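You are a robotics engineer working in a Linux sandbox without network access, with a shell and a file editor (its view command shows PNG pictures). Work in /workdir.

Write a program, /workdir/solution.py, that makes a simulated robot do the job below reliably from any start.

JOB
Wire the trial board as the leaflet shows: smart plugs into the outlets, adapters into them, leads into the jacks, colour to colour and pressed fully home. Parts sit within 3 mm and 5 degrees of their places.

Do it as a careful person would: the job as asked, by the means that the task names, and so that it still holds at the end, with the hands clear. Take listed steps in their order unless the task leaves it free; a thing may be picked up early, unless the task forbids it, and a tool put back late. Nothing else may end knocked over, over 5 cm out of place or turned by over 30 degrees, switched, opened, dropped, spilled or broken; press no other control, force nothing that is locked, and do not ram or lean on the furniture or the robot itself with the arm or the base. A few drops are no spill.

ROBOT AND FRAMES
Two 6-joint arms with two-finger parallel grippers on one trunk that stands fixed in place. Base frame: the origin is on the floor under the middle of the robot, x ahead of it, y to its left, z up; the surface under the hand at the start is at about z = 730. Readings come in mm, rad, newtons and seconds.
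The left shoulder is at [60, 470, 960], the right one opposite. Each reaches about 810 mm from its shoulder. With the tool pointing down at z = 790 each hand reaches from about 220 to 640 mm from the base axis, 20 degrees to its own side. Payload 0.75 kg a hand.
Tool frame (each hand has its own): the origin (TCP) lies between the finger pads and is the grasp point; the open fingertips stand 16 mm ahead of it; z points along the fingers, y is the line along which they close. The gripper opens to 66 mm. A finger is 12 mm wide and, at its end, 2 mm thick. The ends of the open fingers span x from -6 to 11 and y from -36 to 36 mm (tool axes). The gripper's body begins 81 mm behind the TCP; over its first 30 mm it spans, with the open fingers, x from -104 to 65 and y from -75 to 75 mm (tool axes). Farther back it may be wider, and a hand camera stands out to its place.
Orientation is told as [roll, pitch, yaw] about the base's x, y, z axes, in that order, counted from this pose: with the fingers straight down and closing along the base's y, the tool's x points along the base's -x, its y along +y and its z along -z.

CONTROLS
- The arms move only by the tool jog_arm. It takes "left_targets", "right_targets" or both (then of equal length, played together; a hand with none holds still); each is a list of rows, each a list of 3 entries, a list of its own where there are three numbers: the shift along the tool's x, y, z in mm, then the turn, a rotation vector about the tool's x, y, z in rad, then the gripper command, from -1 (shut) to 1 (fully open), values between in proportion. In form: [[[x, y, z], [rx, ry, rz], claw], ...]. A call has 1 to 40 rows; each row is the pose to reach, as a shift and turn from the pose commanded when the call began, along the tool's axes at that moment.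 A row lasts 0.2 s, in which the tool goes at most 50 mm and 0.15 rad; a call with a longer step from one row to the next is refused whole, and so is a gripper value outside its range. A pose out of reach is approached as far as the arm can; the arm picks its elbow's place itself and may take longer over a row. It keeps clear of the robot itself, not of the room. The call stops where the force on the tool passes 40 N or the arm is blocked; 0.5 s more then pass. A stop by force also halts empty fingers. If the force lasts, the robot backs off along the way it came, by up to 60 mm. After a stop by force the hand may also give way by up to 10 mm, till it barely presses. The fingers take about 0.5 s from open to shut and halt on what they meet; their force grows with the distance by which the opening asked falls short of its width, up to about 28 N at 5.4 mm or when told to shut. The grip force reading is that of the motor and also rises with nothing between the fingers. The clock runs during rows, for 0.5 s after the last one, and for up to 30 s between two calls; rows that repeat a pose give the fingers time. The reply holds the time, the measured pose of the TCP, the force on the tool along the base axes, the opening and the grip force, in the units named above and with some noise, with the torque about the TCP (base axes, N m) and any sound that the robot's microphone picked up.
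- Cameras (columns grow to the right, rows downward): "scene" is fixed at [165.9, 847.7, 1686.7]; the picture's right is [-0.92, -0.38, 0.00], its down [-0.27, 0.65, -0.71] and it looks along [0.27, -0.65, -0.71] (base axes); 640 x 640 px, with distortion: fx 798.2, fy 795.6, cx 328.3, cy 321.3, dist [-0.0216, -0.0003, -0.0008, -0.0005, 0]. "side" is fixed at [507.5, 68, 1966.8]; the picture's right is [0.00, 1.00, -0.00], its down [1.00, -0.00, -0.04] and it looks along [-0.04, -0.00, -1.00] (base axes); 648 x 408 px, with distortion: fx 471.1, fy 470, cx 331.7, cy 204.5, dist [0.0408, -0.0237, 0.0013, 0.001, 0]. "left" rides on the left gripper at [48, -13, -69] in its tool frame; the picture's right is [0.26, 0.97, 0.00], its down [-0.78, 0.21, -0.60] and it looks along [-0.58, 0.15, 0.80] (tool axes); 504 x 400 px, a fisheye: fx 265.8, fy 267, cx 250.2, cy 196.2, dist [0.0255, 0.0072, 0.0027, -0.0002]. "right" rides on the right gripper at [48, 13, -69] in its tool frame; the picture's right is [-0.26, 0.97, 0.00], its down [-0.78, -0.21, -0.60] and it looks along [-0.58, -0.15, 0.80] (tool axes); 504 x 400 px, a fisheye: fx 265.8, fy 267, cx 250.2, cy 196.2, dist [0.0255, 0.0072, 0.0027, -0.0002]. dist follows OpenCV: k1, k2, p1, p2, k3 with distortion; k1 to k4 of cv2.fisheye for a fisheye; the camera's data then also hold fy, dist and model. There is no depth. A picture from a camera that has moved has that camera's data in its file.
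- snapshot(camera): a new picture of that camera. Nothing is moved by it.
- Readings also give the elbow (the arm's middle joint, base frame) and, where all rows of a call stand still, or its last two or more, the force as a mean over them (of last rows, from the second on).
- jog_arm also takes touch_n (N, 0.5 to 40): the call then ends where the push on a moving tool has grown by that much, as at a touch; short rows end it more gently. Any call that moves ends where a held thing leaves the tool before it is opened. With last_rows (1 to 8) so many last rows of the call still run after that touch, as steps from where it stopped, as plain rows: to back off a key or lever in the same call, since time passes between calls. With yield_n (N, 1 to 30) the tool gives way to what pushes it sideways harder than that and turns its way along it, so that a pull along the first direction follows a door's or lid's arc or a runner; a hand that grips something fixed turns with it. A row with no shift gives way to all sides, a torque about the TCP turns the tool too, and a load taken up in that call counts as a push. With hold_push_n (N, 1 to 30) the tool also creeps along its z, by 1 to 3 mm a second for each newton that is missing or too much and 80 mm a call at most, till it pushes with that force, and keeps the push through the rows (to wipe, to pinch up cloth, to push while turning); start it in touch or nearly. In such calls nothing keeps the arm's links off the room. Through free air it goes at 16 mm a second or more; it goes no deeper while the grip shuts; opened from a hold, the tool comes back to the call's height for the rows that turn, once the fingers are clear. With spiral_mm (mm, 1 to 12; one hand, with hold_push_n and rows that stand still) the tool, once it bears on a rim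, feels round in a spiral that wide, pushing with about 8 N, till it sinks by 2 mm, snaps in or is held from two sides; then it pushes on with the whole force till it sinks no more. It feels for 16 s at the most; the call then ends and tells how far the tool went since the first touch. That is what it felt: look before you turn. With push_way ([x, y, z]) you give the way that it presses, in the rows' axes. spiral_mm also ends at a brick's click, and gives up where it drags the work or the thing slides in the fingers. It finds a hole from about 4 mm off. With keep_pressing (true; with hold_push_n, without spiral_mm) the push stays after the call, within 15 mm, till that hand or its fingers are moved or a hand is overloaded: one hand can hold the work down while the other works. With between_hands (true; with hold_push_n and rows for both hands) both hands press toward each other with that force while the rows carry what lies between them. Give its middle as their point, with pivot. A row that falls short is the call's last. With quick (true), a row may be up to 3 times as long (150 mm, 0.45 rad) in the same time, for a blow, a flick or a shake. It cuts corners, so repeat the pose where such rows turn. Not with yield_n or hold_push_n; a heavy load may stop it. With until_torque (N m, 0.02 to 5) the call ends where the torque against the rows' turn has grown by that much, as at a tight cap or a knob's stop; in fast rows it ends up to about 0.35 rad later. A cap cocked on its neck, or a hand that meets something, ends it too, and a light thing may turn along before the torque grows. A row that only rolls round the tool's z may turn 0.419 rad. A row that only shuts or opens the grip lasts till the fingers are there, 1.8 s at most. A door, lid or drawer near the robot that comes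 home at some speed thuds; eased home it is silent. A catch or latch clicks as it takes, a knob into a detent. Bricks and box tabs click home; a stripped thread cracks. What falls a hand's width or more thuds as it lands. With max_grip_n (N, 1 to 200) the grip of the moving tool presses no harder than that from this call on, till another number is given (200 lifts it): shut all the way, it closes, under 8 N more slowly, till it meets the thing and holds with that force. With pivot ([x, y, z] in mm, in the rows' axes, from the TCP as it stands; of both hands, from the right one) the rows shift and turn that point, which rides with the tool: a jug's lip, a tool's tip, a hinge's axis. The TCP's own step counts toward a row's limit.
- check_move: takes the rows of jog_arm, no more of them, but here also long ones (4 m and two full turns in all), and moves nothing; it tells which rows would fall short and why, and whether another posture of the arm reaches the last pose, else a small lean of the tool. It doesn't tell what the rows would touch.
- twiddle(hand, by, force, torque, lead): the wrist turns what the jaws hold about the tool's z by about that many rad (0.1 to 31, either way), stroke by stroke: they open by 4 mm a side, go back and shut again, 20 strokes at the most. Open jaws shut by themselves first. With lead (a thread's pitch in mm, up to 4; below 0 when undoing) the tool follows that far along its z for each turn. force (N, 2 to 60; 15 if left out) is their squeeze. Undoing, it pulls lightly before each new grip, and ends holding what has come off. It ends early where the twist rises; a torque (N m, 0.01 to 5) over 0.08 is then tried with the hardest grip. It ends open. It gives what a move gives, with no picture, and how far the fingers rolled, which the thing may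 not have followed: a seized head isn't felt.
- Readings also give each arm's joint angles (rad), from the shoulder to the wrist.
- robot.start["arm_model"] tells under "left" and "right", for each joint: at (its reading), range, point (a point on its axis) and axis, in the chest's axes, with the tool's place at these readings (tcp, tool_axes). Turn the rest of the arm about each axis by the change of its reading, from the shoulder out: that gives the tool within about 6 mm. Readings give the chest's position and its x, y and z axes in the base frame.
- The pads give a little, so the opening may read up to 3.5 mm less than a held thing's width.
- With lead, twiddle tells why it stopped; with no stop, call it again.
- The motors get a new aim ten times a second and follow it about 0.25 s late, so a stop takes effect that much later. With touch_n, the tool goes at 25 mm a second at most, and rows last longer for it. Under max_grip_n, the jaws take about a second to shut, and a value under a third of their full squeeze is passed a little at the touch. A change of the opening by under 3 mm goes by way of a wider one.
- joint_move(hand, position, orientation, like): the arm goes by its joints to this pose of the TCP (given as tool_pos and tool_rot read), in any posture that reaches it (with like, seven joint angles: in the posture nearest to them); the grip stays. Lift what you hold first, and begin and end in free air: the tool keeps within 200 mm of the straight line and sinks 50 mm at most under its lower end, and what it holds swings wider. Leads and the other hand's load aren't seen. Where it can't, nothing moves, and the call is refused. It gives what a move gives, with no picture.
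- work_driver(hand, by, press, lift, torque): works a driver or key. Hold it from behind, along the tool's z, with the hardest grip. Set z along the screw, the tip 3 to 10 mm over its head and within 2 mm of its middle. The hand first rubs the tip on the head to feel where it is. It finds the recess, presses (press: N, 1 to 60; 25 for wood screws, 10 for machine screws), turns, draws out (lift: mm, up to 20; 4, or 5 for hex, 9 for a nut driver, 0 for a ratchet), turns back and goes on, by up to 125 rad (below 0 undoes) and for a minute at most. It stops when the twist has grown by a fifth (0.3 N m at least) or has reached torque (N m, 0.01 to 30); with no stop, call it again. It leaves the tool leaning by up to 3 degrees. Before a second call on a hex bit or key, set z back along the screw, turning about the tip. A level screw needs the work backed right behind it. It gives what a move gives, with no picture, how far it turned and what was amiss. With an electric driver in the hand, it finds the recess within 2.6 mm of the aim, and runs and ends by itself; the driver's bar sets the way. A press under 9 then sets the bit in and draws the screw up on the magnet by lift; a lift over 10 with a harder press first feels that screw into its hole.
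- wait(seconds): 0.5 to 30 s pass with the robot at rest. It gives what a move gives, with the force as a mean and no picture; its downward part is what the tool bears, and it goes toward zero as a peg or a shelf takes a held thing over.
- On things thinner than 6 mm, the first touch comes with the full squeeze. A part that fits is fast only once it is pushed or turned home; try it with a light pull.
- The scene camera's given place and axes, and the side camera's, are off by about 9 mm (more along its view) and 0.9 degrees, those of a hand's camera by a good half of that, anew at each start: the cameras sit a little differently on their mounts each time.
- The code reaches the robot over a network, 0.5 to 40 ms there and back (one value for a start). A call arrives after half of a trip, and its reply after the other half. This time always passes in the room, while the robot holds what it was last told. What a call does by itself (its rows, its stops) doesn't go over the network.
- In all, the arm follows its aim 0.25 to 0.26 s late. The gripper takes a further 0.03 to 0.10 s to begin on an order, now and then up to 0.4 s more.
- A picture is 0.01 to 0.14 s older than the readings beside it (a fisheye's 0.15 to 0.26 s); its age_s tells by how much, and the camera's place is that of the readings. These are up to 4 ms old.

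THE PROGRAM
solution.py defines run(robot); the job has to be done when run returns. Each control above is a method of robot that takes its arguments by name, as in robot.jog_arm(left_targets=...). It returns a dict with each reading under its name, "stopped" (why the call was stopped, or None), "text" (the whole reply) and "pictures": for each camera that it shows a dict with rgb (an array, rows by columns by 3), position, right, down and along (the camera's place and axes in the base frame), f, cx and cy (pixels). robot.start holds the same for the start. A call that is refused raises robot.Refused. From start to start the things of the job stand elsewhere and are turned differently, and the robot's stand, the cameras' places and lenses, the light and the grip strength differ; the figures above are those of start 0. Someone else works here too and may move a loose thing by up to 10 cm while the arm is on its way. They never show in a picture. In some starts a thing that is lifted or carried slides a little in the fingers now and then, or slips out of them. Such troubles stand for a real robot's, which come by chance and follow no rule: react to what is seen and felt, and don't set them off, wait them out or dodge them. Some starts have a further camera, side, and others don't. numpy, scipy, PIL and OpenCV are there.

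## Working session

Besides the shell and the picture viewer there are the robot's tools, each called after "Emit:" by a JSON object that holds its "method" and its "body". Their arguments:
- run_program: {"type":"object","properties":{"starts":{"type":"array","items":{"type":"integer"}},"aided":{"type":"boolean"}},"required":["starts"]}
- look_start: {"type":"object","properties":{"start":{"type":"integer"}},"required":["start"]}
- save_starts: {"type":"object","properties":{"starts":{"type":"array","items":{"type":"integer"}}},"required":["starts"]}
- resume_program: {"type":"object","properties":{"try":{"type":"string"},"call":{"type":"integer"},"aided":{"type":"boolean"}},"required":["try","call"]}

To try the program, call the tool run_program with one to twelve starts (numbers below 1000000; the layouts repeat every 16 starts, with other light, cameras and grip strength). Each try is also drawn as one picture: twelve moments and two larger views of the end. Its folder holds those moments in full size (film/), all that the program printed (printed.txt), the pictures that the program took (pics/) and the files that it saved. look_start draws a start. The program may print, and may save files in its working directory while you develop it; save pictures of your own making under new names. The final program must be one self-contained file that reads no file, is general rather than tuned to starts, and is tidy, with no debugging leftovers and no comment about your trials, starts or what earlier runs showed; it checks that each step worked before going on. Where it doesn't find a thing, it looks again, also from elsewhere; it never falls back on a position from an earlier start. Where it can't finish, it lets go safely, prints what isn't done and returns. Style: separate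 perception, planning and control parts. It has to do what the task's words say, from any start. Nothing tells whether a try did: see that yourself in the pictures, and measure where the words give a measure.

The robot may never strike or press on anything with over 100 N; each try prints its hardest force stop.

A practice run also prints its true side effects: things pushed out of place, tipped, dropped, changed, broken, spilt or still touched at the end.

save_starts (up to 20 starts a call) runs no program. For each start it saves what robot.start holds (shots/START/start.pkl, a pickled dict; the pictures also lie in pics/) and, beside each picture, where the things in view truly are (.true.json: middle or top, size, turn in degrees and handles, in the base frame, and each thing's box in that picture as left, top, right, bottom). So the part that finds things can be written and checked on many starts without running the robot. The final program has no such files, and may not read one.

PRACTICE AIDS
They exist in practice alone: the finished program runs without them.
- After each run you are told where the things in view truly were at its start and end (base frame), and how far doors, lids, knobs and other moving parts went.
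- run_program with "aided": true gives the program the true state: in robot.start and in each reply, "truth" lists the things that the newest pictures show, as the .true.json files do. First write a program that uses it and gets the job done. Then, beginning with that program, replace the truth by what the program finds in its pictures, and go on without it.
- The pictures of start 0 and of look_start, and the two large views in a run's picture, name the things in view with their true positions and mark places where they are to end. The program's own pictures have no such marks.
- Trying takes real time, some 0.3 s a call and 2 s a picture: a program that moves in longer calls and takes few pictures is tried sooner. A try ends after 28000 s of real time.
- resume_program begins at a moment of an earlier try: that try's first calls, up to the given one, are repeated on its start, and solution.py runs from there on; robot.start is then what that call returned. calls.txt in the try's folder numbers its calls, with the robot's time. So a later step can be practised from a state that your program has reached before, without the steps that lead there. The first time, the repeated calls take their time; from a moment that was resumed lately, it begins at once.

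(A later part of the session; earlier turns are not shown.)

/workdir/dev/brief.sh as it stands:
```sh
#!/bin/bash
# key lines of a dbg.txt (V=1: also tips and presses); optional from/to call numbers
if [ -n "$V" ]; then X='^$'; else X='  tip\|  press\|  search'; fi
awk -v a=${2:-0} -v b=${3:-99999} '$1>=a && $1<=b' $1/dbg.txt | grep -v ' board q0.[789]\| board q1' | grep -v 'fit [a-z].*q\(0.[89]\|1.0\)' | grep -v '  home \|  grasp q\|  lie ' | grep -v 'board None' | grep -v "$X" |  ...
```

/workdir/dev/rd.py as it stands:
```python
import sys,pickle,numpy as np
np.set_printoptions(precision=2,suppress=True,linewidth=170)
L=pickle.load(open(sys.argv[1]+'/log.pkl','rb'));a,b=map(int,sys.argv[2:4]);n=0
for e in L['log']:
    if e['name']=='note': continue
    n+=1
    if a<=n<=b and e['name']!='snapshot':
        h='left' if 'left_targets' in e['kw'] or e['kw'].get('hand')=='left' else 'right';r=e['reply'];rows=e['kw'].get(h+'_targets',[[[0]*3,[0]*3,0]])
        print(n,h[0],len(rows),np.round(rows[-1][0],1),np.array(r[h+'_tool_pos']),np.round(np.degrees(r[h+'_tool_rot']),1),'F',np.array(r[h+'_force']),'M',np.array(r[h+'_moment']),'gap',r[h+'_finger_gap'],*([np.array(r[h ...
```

```bash
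cd /workdir; dev/brief.sh runs/018_start34 2>&1 | cut -c1-190 | head -150
```

```text
20 PICK blueS right at [552.3 -349.9 750.5] y6 pitch 15
28 INSERT blueS right gap 35.6 grasp [0.1 -15. -0.1]
52 SEAT blueS [-0.2 0 -0.1] [-0.1 0.3 -0.2] seated snapped
52 PICK redS right at [570.9 -488.4 750.] y7 pitch 8
61 PUT_DOWN [285. 4.2 745.2] y-40 up[-0.6 0 0.8] gap 35.3
67 PICK redS left at [285.4 5.2 744.9] y-40 up[-0.6 0 0.8] pitch 30
76 INSERT redS left gap 35.5 grasp [0.6 -30 0.]
98 SEAT redS [-0.2 0 0.1] [-0.1 0.4 0.1] seated snapped
98 PICK greenS right at [560.3 -417.4 752.] y6 pitch 0
108 fit greenS q0.76 n195 sup0.20 x2 d [0.4 0.4 0.9] [0.4 -0.4 -0.1] z780 roll1
108 PUT_DOWN [337.5 0 746.] y0 up[0.4 0 0.9] gap 35.2
114 PICK greenS left at [336.4 1.1 745.7] y0 up[0.4 0 0.9] pitch 8
124 INSERT greenS left gap 35.5 grasp [-0.4 -7.6 0.2]
152 SEAT greenS [-0.2 0.1 0.1] [0 0.5 0.4] seated snapped
152 PICK blueA left at [667.9 109. 751.3] y-3 pitch 38
163 PUT_DOWN [285.8 3.5 743.7] y-40 up[-0.7 0 0.7] gap 30.1
169 PICK blueA right at [288. 3.6 744.3] y-41 up[-0.7 0 0.7] pitch 23
179 INSERT blueA right gap 30.3 grasp [-0.7 -22.6 0.]
201 SEAT blueA [0 -0.1 0.4] [0.5 0.2 0.1] seated snapped
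201 LOCATE blueB
204 PICK blueB left at [386.2 115.7 740.4] y39 up[0 -0.1 1.] pitch 30*
213 PRINT no way to put down the blueB
214 LAY_ASIDE 
217 PRINT the left arm fell short
217 PRINT no way to put down the blueB
218 LAY_ASIDE 
224 LOCATE blueB
227 PICK blueB left at [322.1 27.4 737.8] y66 pitch 8*
237 PUT_DOWN [327.7 -63.2 737.2] y-100 gap 11.8
243 PICK blueB right at [330.5 -67.6 739.8] y-104 up[0 0.2 1.] pitch 0*
253 PUT_DOWN [297.7 -213.2 736.3] y-100 gap 11.9
259 PICK redA left at [674.8 204.3 749.2] y-3 pitch 30
270 PRINT stopped in row 7 (left hand): the held thing left the tool
273 LOCATE redA
280 PICK redA left at [623.2 217.8 744.7] y3 up[0 -1. -0.] pitch 90*
285 fit redA q0.72 n240 sup0.84 x9 d [-1.1 0 -1.] [-0.1 2.1 -0.3] z746 roll-90
289 fit redA q0.76 n171 sup0.82 x2 d [0.5 -0.7 -1.] [0.8 1.7 1.] z768 roll-89
290 PUT_DOWN [376. 80 750.] y180 up[-1. 0 0.] gap 32.5
292 fit redA q0.62 n171 sup0.07 x3 d [-1.2 -0.1 -1.3] [0.1 2.1 -0.3] z777 roll-171
296 PICK redA left at [373.1 77. 765.] y-115 up[1. 0 -0.] pitch -52
298 PRINT the redA has moved
298 PICK redA left at [374.4 77.9 748.7] y-175 up[-1. 0 0.] pitch 68
300 PRINT the redA has moved
300 PICK redA left at [375.8 75.8 767.1] y177 up[1. 0 -0.1] pitch -52
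302 PRINT the redA has moved
302 PICK redA left at [374.5 78.1 748.8] y-180 up[-1. 0 0.] pitch 68
304 PRINT the redA has moved
304 PICK redA left at [376. 75.6 766.8] y158 up[1. 0 -0.1] pitch -52
306 PRINT the redA has moved
306 PICK redA left at [374.4 78. 749.1] y-179 up[-1. 0 0.] pitch 68
308 PRINT the redA has moved
308 PICK redA left at [376.1 75.8 767.] y160 up[1. 0 -0.1] pitch -52
310 PRINT the redA has moved
310 PICK redA left at [373.7 77.3 748.4] y-166 up[-1. 0 0.] pitch 68
312 PRINT the redA has moved
312 PICK redA left at [375.8 75.9 766.8] y166 up[1. 0 -0.1] pitch -52
314 PRINT the redA has moved
314 PICK redA left at [374.4 78. 749.2] y172 up[-1. 0 0.] pitch 68
316 PRINT the redA has moved
316 PICK redA left at [375.9 75.7 766.7] y159 up[1. 0 -0.1] pitch -52
318 PRINT the redA has moved
318 PICK redA left at [373.9 78.5 749.] y-168 up[-1. 0 0.] pitch 68
320 PRINT the redA has moved
320 PICK redA left at [375.8 75.5 766.5] y153 up[1. 0 -0.1] pitch -52
322 PRINT the redA has moved
322 PICK redA left at [374.4 78. 749.] y-179 up[-1. 0 0.] pitch 68
324 PRINT the redA has moved
324 PICK redA left at [375.9 76.2 767.1] y169 up[1. 0 -0.1] pitch -52
326 PRINT the redA has moved
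326 PICK redA left at [374.6 78.4 748.7] y-173 up[-1. 0 0.] pitch 68
328 PRINT the redA has moved
328 PICK redA left at [375.7 75.9 766.2] y163 up[1. 0 -0.1] pitch -52
330 PRINT the redA has moved
330 PICK redA left at [374.5 78.3 749.] y-179 up[-1. 0 0.] pitch 68
332 PRINT the redA has moved
332 PICK redA left at [375.9 76. 765.9] y161 up[1. 0 -0.1] pitch -52
334 PRINT the redA has moved
334 PICK redA left at [374.4 78.1 749.] y-169 up[-1. 0 0.] pitch 68
336 PRINT the redA has moved
336 PICK redA left at [375.7 75.4 766.6] y152 up[1. 0 -0.1] pitch -52
338 PRINT the redA has moved
338 PICK redA left at [374.4 78.1 748.8] y-175 up[-1. 0 0.] pitch 68
340 PRINT the redA has moved
340 PICK redA left at [375.9 75.6 767.] y163 up[1. 0 -0.1] pitch -52
342 PRINT the redA has moved
342 PICK redA left at [374.7 78.1 749.1] y180 up[-1. 0 0.] pitch 68
344 PRINT the redA has moved
344 PICK redA left at [376.1 75.8 766.3] y164 up[1. 0 -0.1] pitch -52
346 PRINT the redA has moved
346 PICK redA left at [374.6 78.2 748.9] y-173 up[-1. 0 0.] pitch 68
348 PRINT the redA has moved
348 PICK redA left at [375.5 75.9 766.6] y163 up[1. 0 -0.1] pitch -52
350 PRINT the redA has moved
350 PICK redA left at [374.1 78.1 749.2] y-174 up[-1. 0 0.] pitch 68
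352 PRINT the redA has moved
352 PICK redA left at [375.9 76. 766.7] y166 up[1. 0 -0.1] pitch -52
354 PRINT the redA has moved
354 PICK redA left at [374.2 78.1 749.3] y169 up[-1. 0 0.] pitch 68
356 PRINT the redA has moved
356 PICK redA left at [376.1 75.8 767.3] y166 up[1. 0 -0.1] pitch -52
358 PRINT the redA has moved
358 PICK greenA left at [676.5 276.2 753.] y-3 pitch 23
369 INSERT greenA left gap 29.9 grasp [-0.3 -22.4 -0.4]
385 SLID q0.98 [0.8 -0.1 0.7] [-0.5 -3.3 -0.1]
393 SEAT greenA [-0.4 -0.2 0.2] [-0.2 0.5 -0.1] seated snapped
393 LOCATE greenB
395 PICK greenB left at [374. 302.5 737.8] y105 pitch 8*
404 PUT_DOWN [297.7 -3.2 736.3] y-100 gap 11.9
410 PICK redA left at [374.5 78. 748.8] y177 up[-1. 0 0.] pitch 68
413 PRINT the redA has moved
413 PICK redA left at [375.4 75.8 766.6] y163 up[1. 0 -0.] pitch -45
415 PRINT the redA has moved
415 PICK redA left at [374.8 77.7 749.2] y14 up[-1. 0 -0.] pitch 68
417 PRINT the redA has moved
417 PICK redA left at [375.3 76.2 765.2] y163 up[1. 0 -0.] pitch -68
419 PRINT the redA has moved
419 PICK redA left at [374.4 77. 749.6] y-161 up[-1. 0 0.] pitch 68
421 PRINT the redA has moved
421 PICK redA left at [375.3 74.9 766.7] y162 up[1. 0 -0.] pitch -68
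423 PRINT the redA has moved
423 PICK redA left at [374.2 76.9 749.8] y-158 up[-1. 0 0.] pitch 68
425 PRINT the redA has moved
425 PICK redA left at [375.4 75.1 767.] y166 up[1. 0 -0.1] pitch -68
427 PRINT the redA has moved
427 PICK redA left at [374.5 77. 749.4] y-164 up[-1. 0 0.] pitch 68
429 PRINT the redA has moved
429 PICK redA left at [375.2 75.4 766.] y176 up[1. 0 -0.] pitch -68
431 PRINT the redA has moved
431 PICK redA left at [373.8 85.1 753.6] y-91 up[-0.9 0.4 -0.] pitch 90*
433 PRINT the redA has moved
433 PICK redA left at [375.3 75.7 766.1] y113 up[1. 0 -0.] pitch -45
435 PRINT the redA has moved
435 PICK redA left at [374.4 76.5 749.9] y-79 up[-1. 0 -0.] pitch 68
437 PRINT the redA has moved
437 PICK redA left at [374.9 74.4 766.5] y157 up[1. 0 -0.] pitch -68
439 PRINT the redA has moved
439 PICK redA left at [373.3 76.2 748.6] y-147 up[-1. 0 0.] pitch 68
441 PRINT the redA has moved
441 PICK redA left at [356.4 66.1 778.1] y-153 up[0.9 0.2 -0.4] pitch -75
443 fit FAILED redA q0.05 n250 sup-0.67 x10 d [-2.8 0.2 -3.9] [-2. -0.9 2.] z779 roll154
443 PRINT the redA is not where it was
443 LOCATE redA
451 PICK redA left at [311.3 76.9 764.2] y-179 up[0 0 -1.] pitch -165
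453 PRINT the redA has moved
453 PICK redA left at [326.4 77.4 764.3] y1 up[0 0 -1.] pitch -165
461 fit redA q0.74 n130 sup0.65 x2 d [-1.7 -0.9 0.2] [-0.1 -0.1 -0.] z793 roll-180
461 PUT_DOWN [288.6 112.3 762.] y-100 up[0 0 -1.] gap 31.2
468 PICK redA left at [284.5 103.8 765.3] y-110 up[0 0 -1.] pitch 135*
471 fit redA q0.78 n221 sup0.23 x9 d [-3.5 -0.4 -1.8] [0 1.1 0.7] z764 roll-177
474 fit redA q0.67 n210 sup0.32 x10 d [2.1 1.7 -1.7] [4.6 0.8 -0.] z765 roll-173
```

```bash
cd /workdir; dev/brief.sh runs/018_start34 474 2>&1 | cut -c1-190 | head -70; sed -n '/^28[5-9] \|^29[0-9] \|^30[0-2] /p' runs/018_start34/dbg.txt | cut -c1-170; cat dev/show.py | head -40
```

```text
474 fit redA q0.67 n210 sup0.32 x10 d [2.1 1.7 -1.7] [4.6 0.8 -0.] z765 roll-173
478 fit FAILED redA q0.35 n207 sup0.29 x3 d [-0.3 -1.2 0.3] [-3.2 -2.9 0.1] z790 roll-176
478 grasp FAILED
478 PRINT the redA is not to be seen in the hand
479 LAY_ASIDE 
484 LOCATE redA
494 PICK redA left at [279.4 105.5 779.1] y-96 up[0 -0.1 -1.] pitch 135
496 fit FAILED redA q0.07 n281 sup-0.73 x10 d [-4.5 -10.3 19.8] [87.5 2.2 0.2] z761 roll-85
496 PRINT the redA is not where it was
496 LOCATE redA
544 PICK redA left at [286.7 114.3 762.1] y-95 up[0 -0.1 -1.] pitch 135*
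546 fit redA q0.72 n214 sup0.21 x10 d [2.1 -2.9 -0.9] [-1.6 1.3 1.8] z766 roll-174
548 fit redA q0.65 n190 sup0.22 x10 d [1.3 -3.9 -1.] [-5.2 -0.6 -0.1] z766 roll-179
552 fit FAILED redA q0.28 n197 sup0.11 x3 d [2.2 -0.4 0.1] [-0.2 -3. 0.2] z791 roll-179
552 grasp FAILED
552 PRINT the redA is not to be seen in the hand
553 LAY_ASIDE 
558 LOCATE redA
568 PICK redA left at [287.3 106.2 763.1] y-124 up[0 0 -1.] pitch 142
570 fit redA q0.64 n108 sup0.06 x10 d [0.9 -1.7 0.3] [1.4 -1.8 -1.5] z762 roll-179
572 fit FAILED redA q0.58 n101 sup0.25 x10 d [-0.2 0.3 0.1] [0.6 -0.4 -0.1] z762 roll-179
572 PRINT the redA is not where it was
572 LOCATE redA
582 PICK redA left at [287.1 105.8 763.2] y-124 up[0 0 -1.] pitch 142
584 fit FAILED redA q0.59 n21 sup-0.38 x10 d [-50.5 -39.8 -1.9] [0.5 0 16.4] z763 roll-180
584 PRINT the redA is not where it was
584 LOCATE redA
594 PICK redA left at [286.6 105.4 763.2] y-124 up[0 0 -1.] pitch 142
596 fit redA q0.66 n102 sup0.09 x10 d [-0.2 -2. -0.3] [1.7 -1.6 -1.6] z763 roll-179
598 fit redA q0.69 n81 sup0.29 x10 d [-0.5 -0.1 -1.1] [0.4 -0.4 -0.] z764 roll-178
602 fit FAILED redA q0.50 n72 sup0.40 x3 d [0 -0.8 -1.3] [0.1 -1.3 -0.7] z793 roll-179
602 grasp FAILED
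602 PRINT the redA is not to be seen in the hand
603 LAY_ASIDE 
608 LOCATE redA
614 PICK redA left at [276.5 109.4 763.] y-148 up[0 0 -1.] pitch 135*
616 fit redA q0.65 n196 sup0.52 x10 d [-16.9 -3.4 -0.3] [-2.1 1.5 -179.7] z763 roll180
616 PRINT the redA has moved
616 PICK redA left at [292.7 115.5 762.6] y32 up[0 0 -1.] pitch -165
618 fit redA q0.63 n201 sup0.37 x10 d [-0.3 -1.6 -0.7] [0.4 0.8 -0.5] z763 roll-180
621 fit redA q0.69 n167 sup0.34 x10 d [-0.1 0.6 -0.6] [0.1 -0.7 0.4] z763 roll-180
625 fit redA q0.52 n124 sup0.52 x3 d [-1.2 0.5 -0.] [0.2 -0.4 -0.] z790 roll-179
625 PUT_DOWN [288.6 112.3 762.] y-100 up[0 0 -1.] gap 31.3
628 fit redA q0.71 n124 sup0.30 x3 d [-0.4 0.1 0.] [-0.3 0 0.2] z784 roll179
632 fit FAILED redA q0.56 n184 sup0.09 x10 d [5.1 5.2 -1.1] [-1.5 -1.8 21.7] z763 roll178
632 PRINT the redA is not where it was
632 LOCATE redA
639 PRINT Not done: redA, blueB, red barrel plug, green barrel plug
285   fit red adapter q0.72 n240 sup0.84 x9 d [-1.1  0.  -1. ] [-0.1  2.1 -0.3] z746 roll-90
289   fit red adapter q0.76 n171 sup0.82 x2 d [ 0.5 -0.7 -1. ] [0.8 1.7 1. ] z768 roll-89
289   grasp q0.76 [ 0.5 -0.7 -1. ] [0.8 1.7 1. ]
290 PUT_DOWN [376.  80. 750.] y180 up[-1.  0.  0.] gap 32.5
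292   fit red adapter q0.62 n171 sup0.07 x3 d [-1.2 -0.1 -1.3] [ 0.1  2.1 -0.3] z777 roll-171
292   grasp q0.62 [ 0.1 -0.   0. ] [ 0.1  0.1 -0.6]
296   fit red adapter q0.85 n235 sup0.38 x9 d [-15.    3.    2.9] [  0.5  -2.1 179.2] z765 roll114
296 PICK red adapter left at [373.1  77.  765. ] y-115 up[ 1.  0. -0.] g[-3.8  0.  20.5] pitch -52
298   fit red adapter q0.92 n235 sup0.70 x9 d [-27.9   0.5  -1.2] [  -1.8   -1.2 -179.1] z749 roll7
298 PRINT the red adapter has moved
298 PICK red adapter left at [374.4  77.9 748.7] y-175 up[-1.  0.  0.] g[-18.2   0.   23.8] pitch 68
300   fit red adapter q0.84 n202 sup0.19 x9 d [-17.1   2.1  -1.2] [  6.7   0.9 179.9] z767 roll-178
300 PRINT the red adapter has moved
300 PICK red adapter left at [375.8  75.8 767.1] y177 up[ 1.  -0.  -0.1] g[-3.8  0.  20.5] pitch -52
302   fit red adapter q0.90 n231 sup0.70 x10 d [-28.7   2.3   3.1] [  6.    1.3 179.8] z749 roll3
302 PRINT the red adapter has moved
302 PICK red adapter left at [374.5  78.1 748.8] y-180 up[-1.  0.  0.] g[-18.2   0.   23.8] pitch 68
# dev/show.py run cols scale callnumbers... : pictures with fitted dots
exec(open('/workdir/dev/lib.py').read())
L=pickle.load(open(sys.argv[1]+'/log.pkl','rb'));cols=int(sys.argv[2]);sc=float(sys.argv[3]);want=list(map(int,sys.argv[4:]));n=0;ims={}
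for e in L['log']:
    if e['name']!='note':
        n+=1
        if e['name']=='snapshot' and n in want:
            ims[n]=cv2.resize(cv2.cvtColor(np.ascontiguousarray(e['reply']['pictures'][e['kw']['camera']]['rgb']),cv2.COLOR_RGB2BGR),None,fx=sc,fy=sc,interpolation=cv2.INTER_CUBIC);cv2.putText(ims[n],str(n),(25,15),0,.5,(0,0,255),2)
    elif 'dots' in e and n in ims and not os.environ.get('BARE'):
        for x,y,t in e['dots']: cv2.circle(ims[n],(int(((x+.5)*sc-.5)*8),int(((y+.5)*sc-.5)*8)),6,(0,255,255) if t>.25 else (255,0,255),-1,cv2.LINE_AA,3)
I=list(ims.values());cv2.imwrite('/workdir/v/a.png',stack([stack(I[i:i+cols],1) for i in range(0,len(I),cols)]))
```

```bash
cd /workdir; cat src/c_models.py
```

```text
# =============================================================================
# Models of the things. Blades point down and barrel tips along +x; a plug's
# origin is where it bears on its socket, and a socket's origin is that point too.
# =============================================================================

TABLE_Z = 730.0
OUTLETS = {colour: shift(0, y, 40.0) for colour, y in zip(("blue", "red", "green"), (-65, 0, 65))}
ADAPTER_SEAT = shift(-0.9, 0, 37.5)  # in the smart plug's axes
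JACKS = {colour: shift(-4.75, y, 41.3) for colour, y in zip(("blue", "green", "red"), (-124, -174, -224))}


def slots(x, y, z):
    return [decal(span(x, 4.5), span(y - 6.35, 2.2), z, "hole"), decal(span(x, 5.3), span(y + 6.35, 2.2), z, "hole")]


def board_shape():
    """The board, about the point of the table that lies under its middle outlet."""
    solids = [block((-50, 59.3), (-264.7, 109.5), (0, 11.4), "wood"),
              block(span(0, 35.2), span(0, 96.5), (11.4, 17.9), "slate", 3, rims=(0,)),
              block((7.3, 51.8), (-247.4, -100.7), (11.4, 60.3), "grey", rims=(1,))]
    for colour in COLOURS:
        y = OUTLETS[colour][1, 3]
        solids += [block(span(0, 33.9), span(y, 29.8), (17.9, 39), "white", 2.7, rims=(1,)),
                   decal((-46.9, -37.3), span(y, 24), 11.4, colour)] + slots(0, y, 39)
        x, y = JACKS[colour][:2, 3]
        solids += [block((x, 7.3), span(y, 15.55), span(41.2, 15.45), colour),
                   loft(circle(x + 0.1, y, 41.3, 4.1), circle(x - 0.05, y, 41.3, 4.1), "hole", (1,), False, True)]
    return Shape(solids, 2.5)


def blades():
    return [block(span(0, 3.2), span(y, 0.75), (-16, 0), "metal", rims=(), sides=False) for y in (-6.35, 6.35)]


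def banded_case(xs, half_width, levels, radius, proud, bevel, material, colour):
    """A rounded case with a bevelled top and a coloured band that stands a little proud of it."""
    ys, wider = span(0, half_width), np.array([-1, 1])
    cap = [rectangle(xs, ys, levels[2], radius), rectangle(xs, ys, levels[3] - bevel, radius),
           rectangle(xs - bevel * wider, ys - bevel * wider, levels[3], radius - bevel)]
    lines = list(zip(cap[0], cap[1])) + [line for rim in cap for line in zip(rim, np.roll(rim, 1, 0))]
    return [block(xs, ys, levels[:2], material, radius),
            block(xs + proud * wider, ys + proud * wider, levels[1:3], colour, radius + proud),
            Solid(np.concatenate(cap), material, lines)]


def smart_plug_solids(colour):
    return (banded_case((-36, 26), 17.95, (0.1, 3.9, 29, 36), 4.7, 0.05, 0.2, "white", colour) + slots(0, 0, 36)
            + [decal((-32.2, -23.9), span(0, 9.05), 36, "button", 2)] + blades())


def adapter_solids(colour):
    return (banded_case((-35.5, 19.8), 15.35, (0.4, 4.65, 25.8, 32), 3.6, 0.2, 1.4, "black", colour)
            + [decal((-29.7, 6.6), span(0, 12), 32, colour),
               loft(circle(-35.7, 0, 19.05, 4), circle(-46.5, 0, 19.05, 1.95), "black", (0,))] + blades())


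def barrel_plug_solids(colour):
    sections = [rectangle(span(0, 6.32), span(0, 6.32), x, 1.9)[:, [2, 0, 1]] for x in (-26.75, 0)]
    return [loft(*sections, colour), loft(circle(-26.75, 0, 0, 4.2), circle(-37, 0, 0, 2.35), colour, (1,)),
            loft(circle(0, 0, 0, 2.8), circle(9.5, 0, 0, 2.8), "metal", (1,)),
            loft(circle(-37, 0, 0, 1.45), circle(-42, 0, 0, 1.45), "black", ())]


def box_points(box, counts=(3, 3, 3)):
    return np.stack(np.meshgrid(*map(np.linspace, box[0], box[1], counts)), -1).reshape(-1, 3)


def headed(poses, degrees):
    """Each of the poses turned about the upright by each of the angles."""
    return np.array([turn(EZ, angle * DEG) @ T for T in poses for angle in degrees])


class Kind:
    """One sort of plug.

    case: its box without prongs; way, prong: direction and length of the push into its socket;
    forces: the pushes (N) with which it is pressed home, one after the other;
    rests: the directions, in its own axes, that point down when it is laid on the table; falls: others that may;
    pinches: closing axes, each with the point that comes to 'pad' in the tool's axes, the best for pushing first;
    holder: the block that it stands in.
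    """

    def __init__(self, name, solids, case, way, prong, forces, rests, falls, pinches, pad, holder=None):
        self.name, self.way, self.prong, self.forces, self.pinches = name, way, prong, forces, pinches
        self.rolls = bool(way[0])
        self.shapes = {colour: Shape(solids(colour), 1.5) for colour in COLOURS}
        self.pad = np.array(pad, float)
        self.case = np.array(case, float).T
        self.middle = self.case.mean(0)
        self.bulk = np.array([self.shapes["red"].low, self.shapes["red"].high])
        self.outline = np.r_[box_points(self.case), [prong * way]]
        self.holder = holder and Shape([block(*holder, (-21, 0), "brown", rims=(), sides=False)])
        self.rests, self.falls = ([self.resting(unit(np.array(down, float))) for down in downs] for downs in (rests, falls))
        self.lying_poses = headed(self.rests + self.falls, range(0, 360, 15))
        self.leaning_poses = headed([self.resting(down) for down in unit(box_points([[-1] * 3, [1] * 3], (4, 4, 4)))], range(0, 360, 20))
        self.usual_poses = headed([shift(-self.middle[0], 0, TABLE_Z + 21)], range(-60, 61, 12)) if holder else self.lying_poses

    def resting(self, down):
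        """Pose on the table with the case's middle over the base frame's origin."""
        axis = np.cross(down, -EZ) if abs(down[2]) < 0.999 else EY
        T = turn(unit(axis), np.arccos(-down[2])) @ shift(*-self.middle)
        return shift(z=TABLE_Z - apply(T, self.shapes["red"].corners)[:, 2].min()) @ T

    def righted(self, T):
        """Of the poses that look like this one, the most upright."""
        quarters = range(4 if self.rolls else 1)
        return max((T @ turn(EX, quarter * 90 * DEG) for quarter in quarters), key=lambda T: T[2, 2])

    def levelled(self, T):
        """The pose without its roll, for a plug that may be gripped however it has rolled."""
        return T @ turn(EX, -np.arctan2(T[2, 1], T[2, 2])) if self.rolls else T

    def turned(self, T, axis, degrees):
        """The pose turned about the case's middle by each of the angles."""
        return [T @ shift(*self.middle) @ turn(axis, angle * DEG) @ shift(*-self.middle) for angle in degrees]

    def rollings(self, T):
        return self.turned(T, EX, (0, 22, -22, 45)) if self.rolls else [T]

    def lookalikes(self, T):
        """Poses that are easily taken for this one."""
        if self.rolls:
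            return self.turned(T, EY, (-18, 18)) + self.turned(T, EZ, (180,))
        return (self.turned(T, EX, (90, 180, 270))
                + self.turned(self.turned(T, EZ, (180,))[0], EX, (0, 90, 180, 270)))

    def grounded(self, T):
        """The pose brought right onto the table, if it is nearly there."""
        height = apply(T, self.shapes["red"].corners)[:, 2].min() - TABLE_Z
        return shift(z=-height) @ T if height < 7 else T

    def tip(self, lie):
        """For a pose in the socket's axes: the offset of the prongs' tip across the mouth, and its distance from it."""
        point = apply(lie, self.prong * self.way)
        return point - (point @ self.way) * self.way, -point @ self.way

    def entered(self, lie):
        miss, distance = self.tip(lie)
        return distance < -2.5 and norm(miss) < 5

    def gap(self, lie):
        """How far it is from being home."""
        return -lie[:3, 3] @ self.way

    def seated(self, lie):
        return self.gap(lie) < 1.6 and norm(rot_log(self.levelled(lie)[:3, :3])) < 4 * DEG


SMART_PLUG = Kind("smart plug", smart_plug_solids, ((-36, 26), (-18, 18), (0, 36)), -EZ, 16, (13, 19, 23, 24, 24, 25),
                  [(16, 0, -22), (-16, 0, -32)], [EY, -EY, EZ, EX, -EX],
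                  [(EY, (4, 0, 18)), (EY, (-4, 0, 18)), (EY, (-20, 0, 20)), (EZ, (-17, 0, 18))], (3, 0, 8), (span(0, 45), span(0, 35)))
ADAPTER = Kind("adapter", adapter_solids, ((-35.7, 20), (-15.5, 15.5), (0, 32)), -EZ, 13.7, (13, 19, 22, 24, 24),
               [(16, 0, -16.5), (-16, 0, -31.5)], [EY, -EY, EZ, EX],
               [(EY, (4, 0, 16)), (EY, (-3, 0, 17)), (EY, (-12, 0, 18)), (EY, (-24, 0, 20)), (EY, (-30, 0, 25)),
                (EY, (-35, 0, 29)), (EZ, (-17, 0, 16))], (3, 0, 8), (span(0, 30), span(0, 42)))
BARREL_PLUG = Kind("barrel plug", barrel_plug_solids, ((-26.75, 0), span(0, 6.5), span(0, 6.5)), EX, 9.5, (4, 8, 12, 16, 19, 22),
                   [-EZ], [(0, 1, -2), (0, -1, -2)], [(EY, (-15, 0, 2.5))], (3, 0, 12.5))
KINDS = (SMART_PLUG, ADAPTER, BARREL_PLUG)


def finger_solids(side, gap):
    """One finger in the tool's axes: a wedge, its knuckle and its root."""
    def place(points):
        return (np.array(points, float) + (0, gap / 2, 0)) * (1, side, 1)

    tip = place([(8.2, 0, 18), (-0.8, 0, 18), (8.2, 1, 18), (-0.8, 1, 18)])
    heel = place([(19.4, 4.7, -35), (-25.8, 6.2, -49.4), (19.4, 21.7, -35), (-25.8, 24, -49.4)])
    root = place([(x, y, -55) for x in (-24.3, 19.3) for y in (6.6, 24.3)])
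    lines = [(tip[0], tip[1]), (tip[1], 0.2 * tip[1] + 0.8 * heel[1]), (tip[2], 0.1 * tip[2] + 0.9 * heel[2])]
    angles = np.arange(12) * np.pi / 6
    knuckle = [place([(19.7 + 9.5 * np.cos(a), y, -46 + 9.5 * np.sin(a)) for a in angles]) for y in (5.5, 24)]
    return [Solid(np.r_[tip, heel, root], "finger", lines), loft(*knuckle, "finger", (), False),
            Solid(place([(x, y, z) for x in (-20.3, 19.3) for y in (6.6, 24.5) for z in (-81, -55)]), "finger")]


@lru_cache(maxsize=None)
def fingers_shape(gap):
    return Shape(finger_solids(1, gap) + finger_solids(-1, gap), 1.0)


BOARD = board_shape()
BOARD_BOXES = np.array([[(-50, -265, 0), (60, 110, 11.5)], [(-35, -96.5, 0), (35, 96.5, 39)],
                        [(7, -248, 0), (52, -100, 60.5)], [(-5, -240, 25), (8, -108, 57)]])
BEHIND_LEAFLET = np.array([(195, -450), (700, 70)])  # in the board's axes; its drawings would seem to lie there
HANGING_LEAD = np.array([(-110, -12, -75), (-45, 12, 20)])
PLINTH = np.array([(-400, -900, 0), (185, 900, 835)])
```

```bash
cd /workdir; timeout 120 python3 dev/show.py runs/018_start34 4 0.9 261 265 269 283 292 296 298 300 2>&1 | tail -3; timeout 60 python3 dev/rd.py runs/018_start34 262 272 2>&1 | tail -14
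```

```text
263 l 6 [ 4.5 -7.8 17.2] [661.4 192.9 802.4] [ -1.3 -30.6   0.2] F [-16.    8.6   3.3] M [ 0.   -0.08 -0.03] gap 48.8  
264 l 7 [ 3.5 -0.3  1.8] [658.7 192.9 798.5] [ -1.6 -30.5   0.8] F [-22.1  10.7   3.1] M [-0.08 -0.23 -0.07] gap 48.8  
266 l 7 [ 0.3 -0.1 24.2] [671.1 191.4 778.6] [ -1.3 -30.1   0.5] F [-23.7  13.7   3.9] M [-0.12 -0.3  -0.06] gap 48.8  
267 l 3 [0. 0. 0.] [671.5 191.7 778.7] [ -1.3 -30.2   0.5] F [-12.    6.1   3.4] M [0.14 0.26 0.1 ] gap 30.1  
268 l 7 [-37.   -4.5 -50.6] [671.6 191.9 804.4] [ -1.1 -29.9   0.4] F [-0.2 -0.3 -7.7] M [-0.12 -0.28 -0.07] gap 30.1  
270 l 7 [128.9   7.4 -84.2] [524.5 201.6 822.6] [  0.4 -12.4   0.4] F [-10.5   6.8  -0.3] M [-0.25 -0.18 -0.01] gap 0.0 stopped in row 7 (left hand): the held thing left the tool;  
271 l 3 [ 0. -0.  0.] [524.7 201.5 822.8] [  0.3 -12.4   0.4] F [-9.4  5.6 -0.6] M [-0.22 -0.17 -0.04] gap 0.0  
272 l 3 [ 0. -0.  0.] [525.3 201.2 822.9] [  0.3 -12.5   0.4] F [-2.9  0.6  0.5] M [0.23 0.22 0.04] gap 48.6  
```

View /workdir/v/a.png

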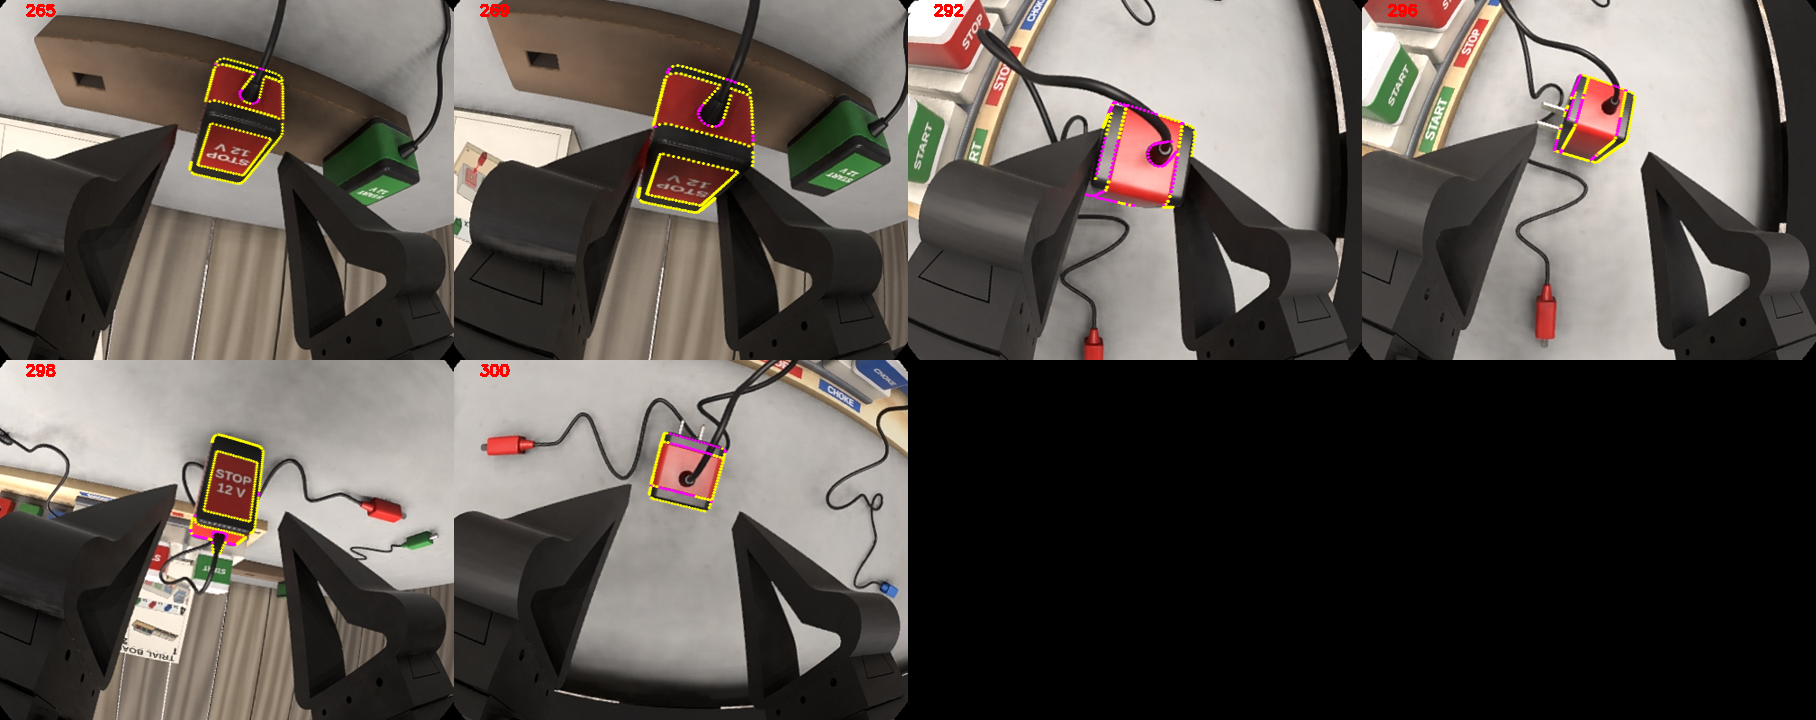

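```bash
cd /workdir; dev/brief.sh runs/018_start33 0 900 2>&1 | cut -c1-170 | head -130
```

```text
16 PICK blueS right at [566. -214.8 751.1] y32 pitch 15
25 PUT_DOWN [286.7 45.7 745.2] y-60 up[-0.6 0 0.8] gap 35.2
31 PICK blueS left at [286.2 46.4 744.4] y-60 up[-0.6 0 0.8] pitch 30
40 INSERT blueS left gap 35.1 grasp [0.6 -30 1.]
76 SEAT blueS [-0.1 -0.1 1.8] [-0.1 0 0.2] NOT SEATED NO SNAP
76 PICK blueS left at [506.2 71.5 771.8] y0 pitch 30
84 PRINT the fingers did not close on the blueS
84 PICK blueS left at [506.4 73.5 771.8] y1 pitch 15
91 INSERT blueS left gap 35.2 grasp [0.8 -15.2 1.6]
99 PRINT stopped in row 3 (left hand): 40 N 
102 SEAT blueS [-0.3 0 0.2] [-0.2 0.2 -0.1] seated NO SNAP
102 PICK redS right at [640.8 -331.8 748.7] y32 pitch 8
113 PUT_DOWN [337.5 0 746.] y0 up[0.4 0 0.9] gap 35.1
119 PICK redS left at [335.6 -3.8 743.7] y0 up[0.4 0 0.9] pitch 0
122 fit redS q0.75 n204 sup0.25 x9 d [1.1 2.3 -0.8] [-0.6 -0.5 -0.2] z746 roll-1
124 fit redS q0.75 n236 sup0.24 x9 d [-0.1 0.7 -0.7] [0.2 -0.1 -0.1] z745 roll-1
128 INSERT redS left gap 35.0 grasp [-1.2 -1.3 0.4]
130 fit redS q0.67 n180 sup0.29 x3 d [0.1 -0.1 0.] [-0.2 -0.3 -0.1] z808 roll-0
134 fit redS q0.67 n178 sup0.27 x3 d [-0.2 0.2 0.] [0.2 0.4 0.1] z791 roll0
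138 fit redS q0.73 n177 sup0.26 x2 d [-0.2 0.2 0.] [0.4 0.3 0.1] z787 roll1
142 fit redS q0.76 n173 sup0.26 x2 d [0 0.1 -0.] [0.2 0 0.] z789 roll-0
146 fit redS q0.70 n177 sup0.26 x3 d [0 0.1 -0.] [0.1 0 -0.] z790 roll0
148 fit redS q0.73 n177 sup0.27 x2 d [0 0.1 -0.] [0.1 0 0.1] z781 roll-0
150 fit redS q0.74 n176 sup0.28 x2 d [0 -0.1 -0.] [-0.2 0 -0.] z771 roll-0
154 SEAT redS [-0.3 0 0.1] [-0.6 0 -0.2] seated snapped
154 PICK greenS right at [602.3 -270.7 750.2] y32 pitch 0
164 PUT_DOWN [337.5 0 746.] y0 up[0.4 0 0.9] gap 35.1
170 PICK greenS left at [337.5 2.5 744.2] y-1 up[0.4 0 0.9] pitch 0
173 fit greenS q0.78 n185 sup0.25 x9 d [0.7 1.1 -0.9] [-0.3 -0.5 -0.] z745 roll-0
180 fit greenS q0.61 n112 sup0.33 x3 d [-1.5 1.8 3.3] [-2.8 -5.2 -1.8] z773 roll-2
180 INSERT greenS left gap 34.9 grasp [2.8 5.1 1.8]
182 SLID q0.82 [2.1 2.2 -2.7] [1.8 5.6 2.2]
200 SEAT greenS [-0.4 -0.2 0.2] [-0.1 0.2 0.] seated snapped
200 PICK blueA left at [663.8 254.8 750.5] y-0 pitch 23
212 INSERT blueA left gap 29.6 grasp [0.5 -22.9 0.4]
242 SEAT blueA [-0.2 0 -0.] [-0.1 0 -0.] seated snapped
242 LOCATE blueB
248 PICK blueB left at [354.4 234.9 740.2] y155 pitch 8*
257 PUT_DOWN [297.7 -63.2 736.3] y-100 gap 11.7
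263 PICK redA left at [662. 337.6 750.8] y1 pitch 15
274 INSERT redA left gap 30.3 grasp [-0.4 -15.9 -0.2]
276 board+ None
280 board+ None
284 board+ None
288 board+ None
292 SLID q0.98 [-1. 0 0.3] [0.2 3.8 -0.5]
292 board+ None
294 board+ None
295 PRINT stopped in row 9 (left hand): 40 N 
300 INSERT redA left gap 30.3 grasp [-1. -22.9 0.6]
302 SLID q0.95 [0.3 0 1.5] [-0.3 -3.5 0.3]
302 board+ None
306 board+ None
310 board+ None
314 board+ None
318 board+ None
320 SLID q0.96 [-0.8 0 0.5] [0.3 3.2 -0.1]
320 board+ None
321 PRINT stopped in row 10 (left hand): 40 N 
322 LAY_ASIDE 
326 PRINT stopped in row 4 (left hand): 40 N 
326 INSERT redA left gap 30.3 grasp [-1. -28.3 0.9]
329 SLID q0.91 [-1.6 -0.1 0.] [0.4 7.5 0.1]
353 SEAT redA [0.7 -0.2 0.2] [-0.3 1.2 0.3] seated snapped
353 LOCATE redB
355 PICK redB left at [385.2 240.1 739.5] y50 up[0 -0.1 1.] pitch 15*
364 PUT_DOWN [362.3 -63.2 736.3] y-80 gap 11.8
371 PICK redB right at [357.7 -63.6 742.5] y-94 pitch -8*
381 PUT_DOWN [357.7 -93.2 737.4] y-100 gap 11.9
387 PICK greenA left at [659.9 426.2 750.6] y1 pitch 15
399 INSERT greenA left gap 30.0 grasp [-0.3 -15.7 -0.1]
409 board+ q0.82 n422 s22
413 board+ q0.79 n360 s3
417 board+ q0.80 n348 s3
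421 SEAT greenA [0.9 -0.5 1.2] [0 0.3 -0.] seated snapped
421 LOCATE blueB
423 PICK blueB left at [284.1 -63.3 741.8] y-95 up[0 -0.6 0.8] pitch 23
432 INSERT blueB left gap 11.5 grasp [-0.2 -13.4 -1.4]
434 board+ None
438 board+ None
442 board+ None
446 board+ None
450 board+ None
460 board+ None
470 board+ None
474 board+ None
478 board+ None
488 board+ None
492 board+ None
496 board+ None
499 board+ None
508 board+ None
517 board+ None
523 PRINT the blueB does not enter its socket
524 LAY_ASIDE 
529 LOCATE blueB
532 PICK blueB right at [274.4 -1.5 738.7] y-60 pitch -15*
541 PUT_DOWN [297.7 -3.2 738.] y-100 gap 11.9
547 PICK blueB left at [310.4 2.9 736.3] y-76 pitch 15
557 INSERT blueB left gap 12.1 grasp [0.6 -13. -1.2]
559 board+ None
563 board+ None
567 board+ None
569 board+ None
573 board+ None
583 board+ None
587 board+ None
591 board+ None
595 board+ None
605 board+ None
609 board+ None
613 board+ None
617 board+ None
627 board+ None
629 board+ None
639 board+ None
643 board+ None
647 board+ None
651 board+ None
655 fit blueB q0.79 n51 sup0.60 x2 d [-0.6 -0.3 1.3] [-0.1 -0.3 -0.3] z773 roll-1
661 board+ None
664 board+ None
670 PRINT the blueB does not enter its socket
671 LAY_ASIDE 
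676 LOCATE blueB
679 PICK blueB left at [344. 36.7 737.4] y-7 pitch 23
689 INSERT blueB left gap 11.8 grasp [0.4 -21.1 0.2]
691 board+ None
694 board+ None
704 board+ None
```

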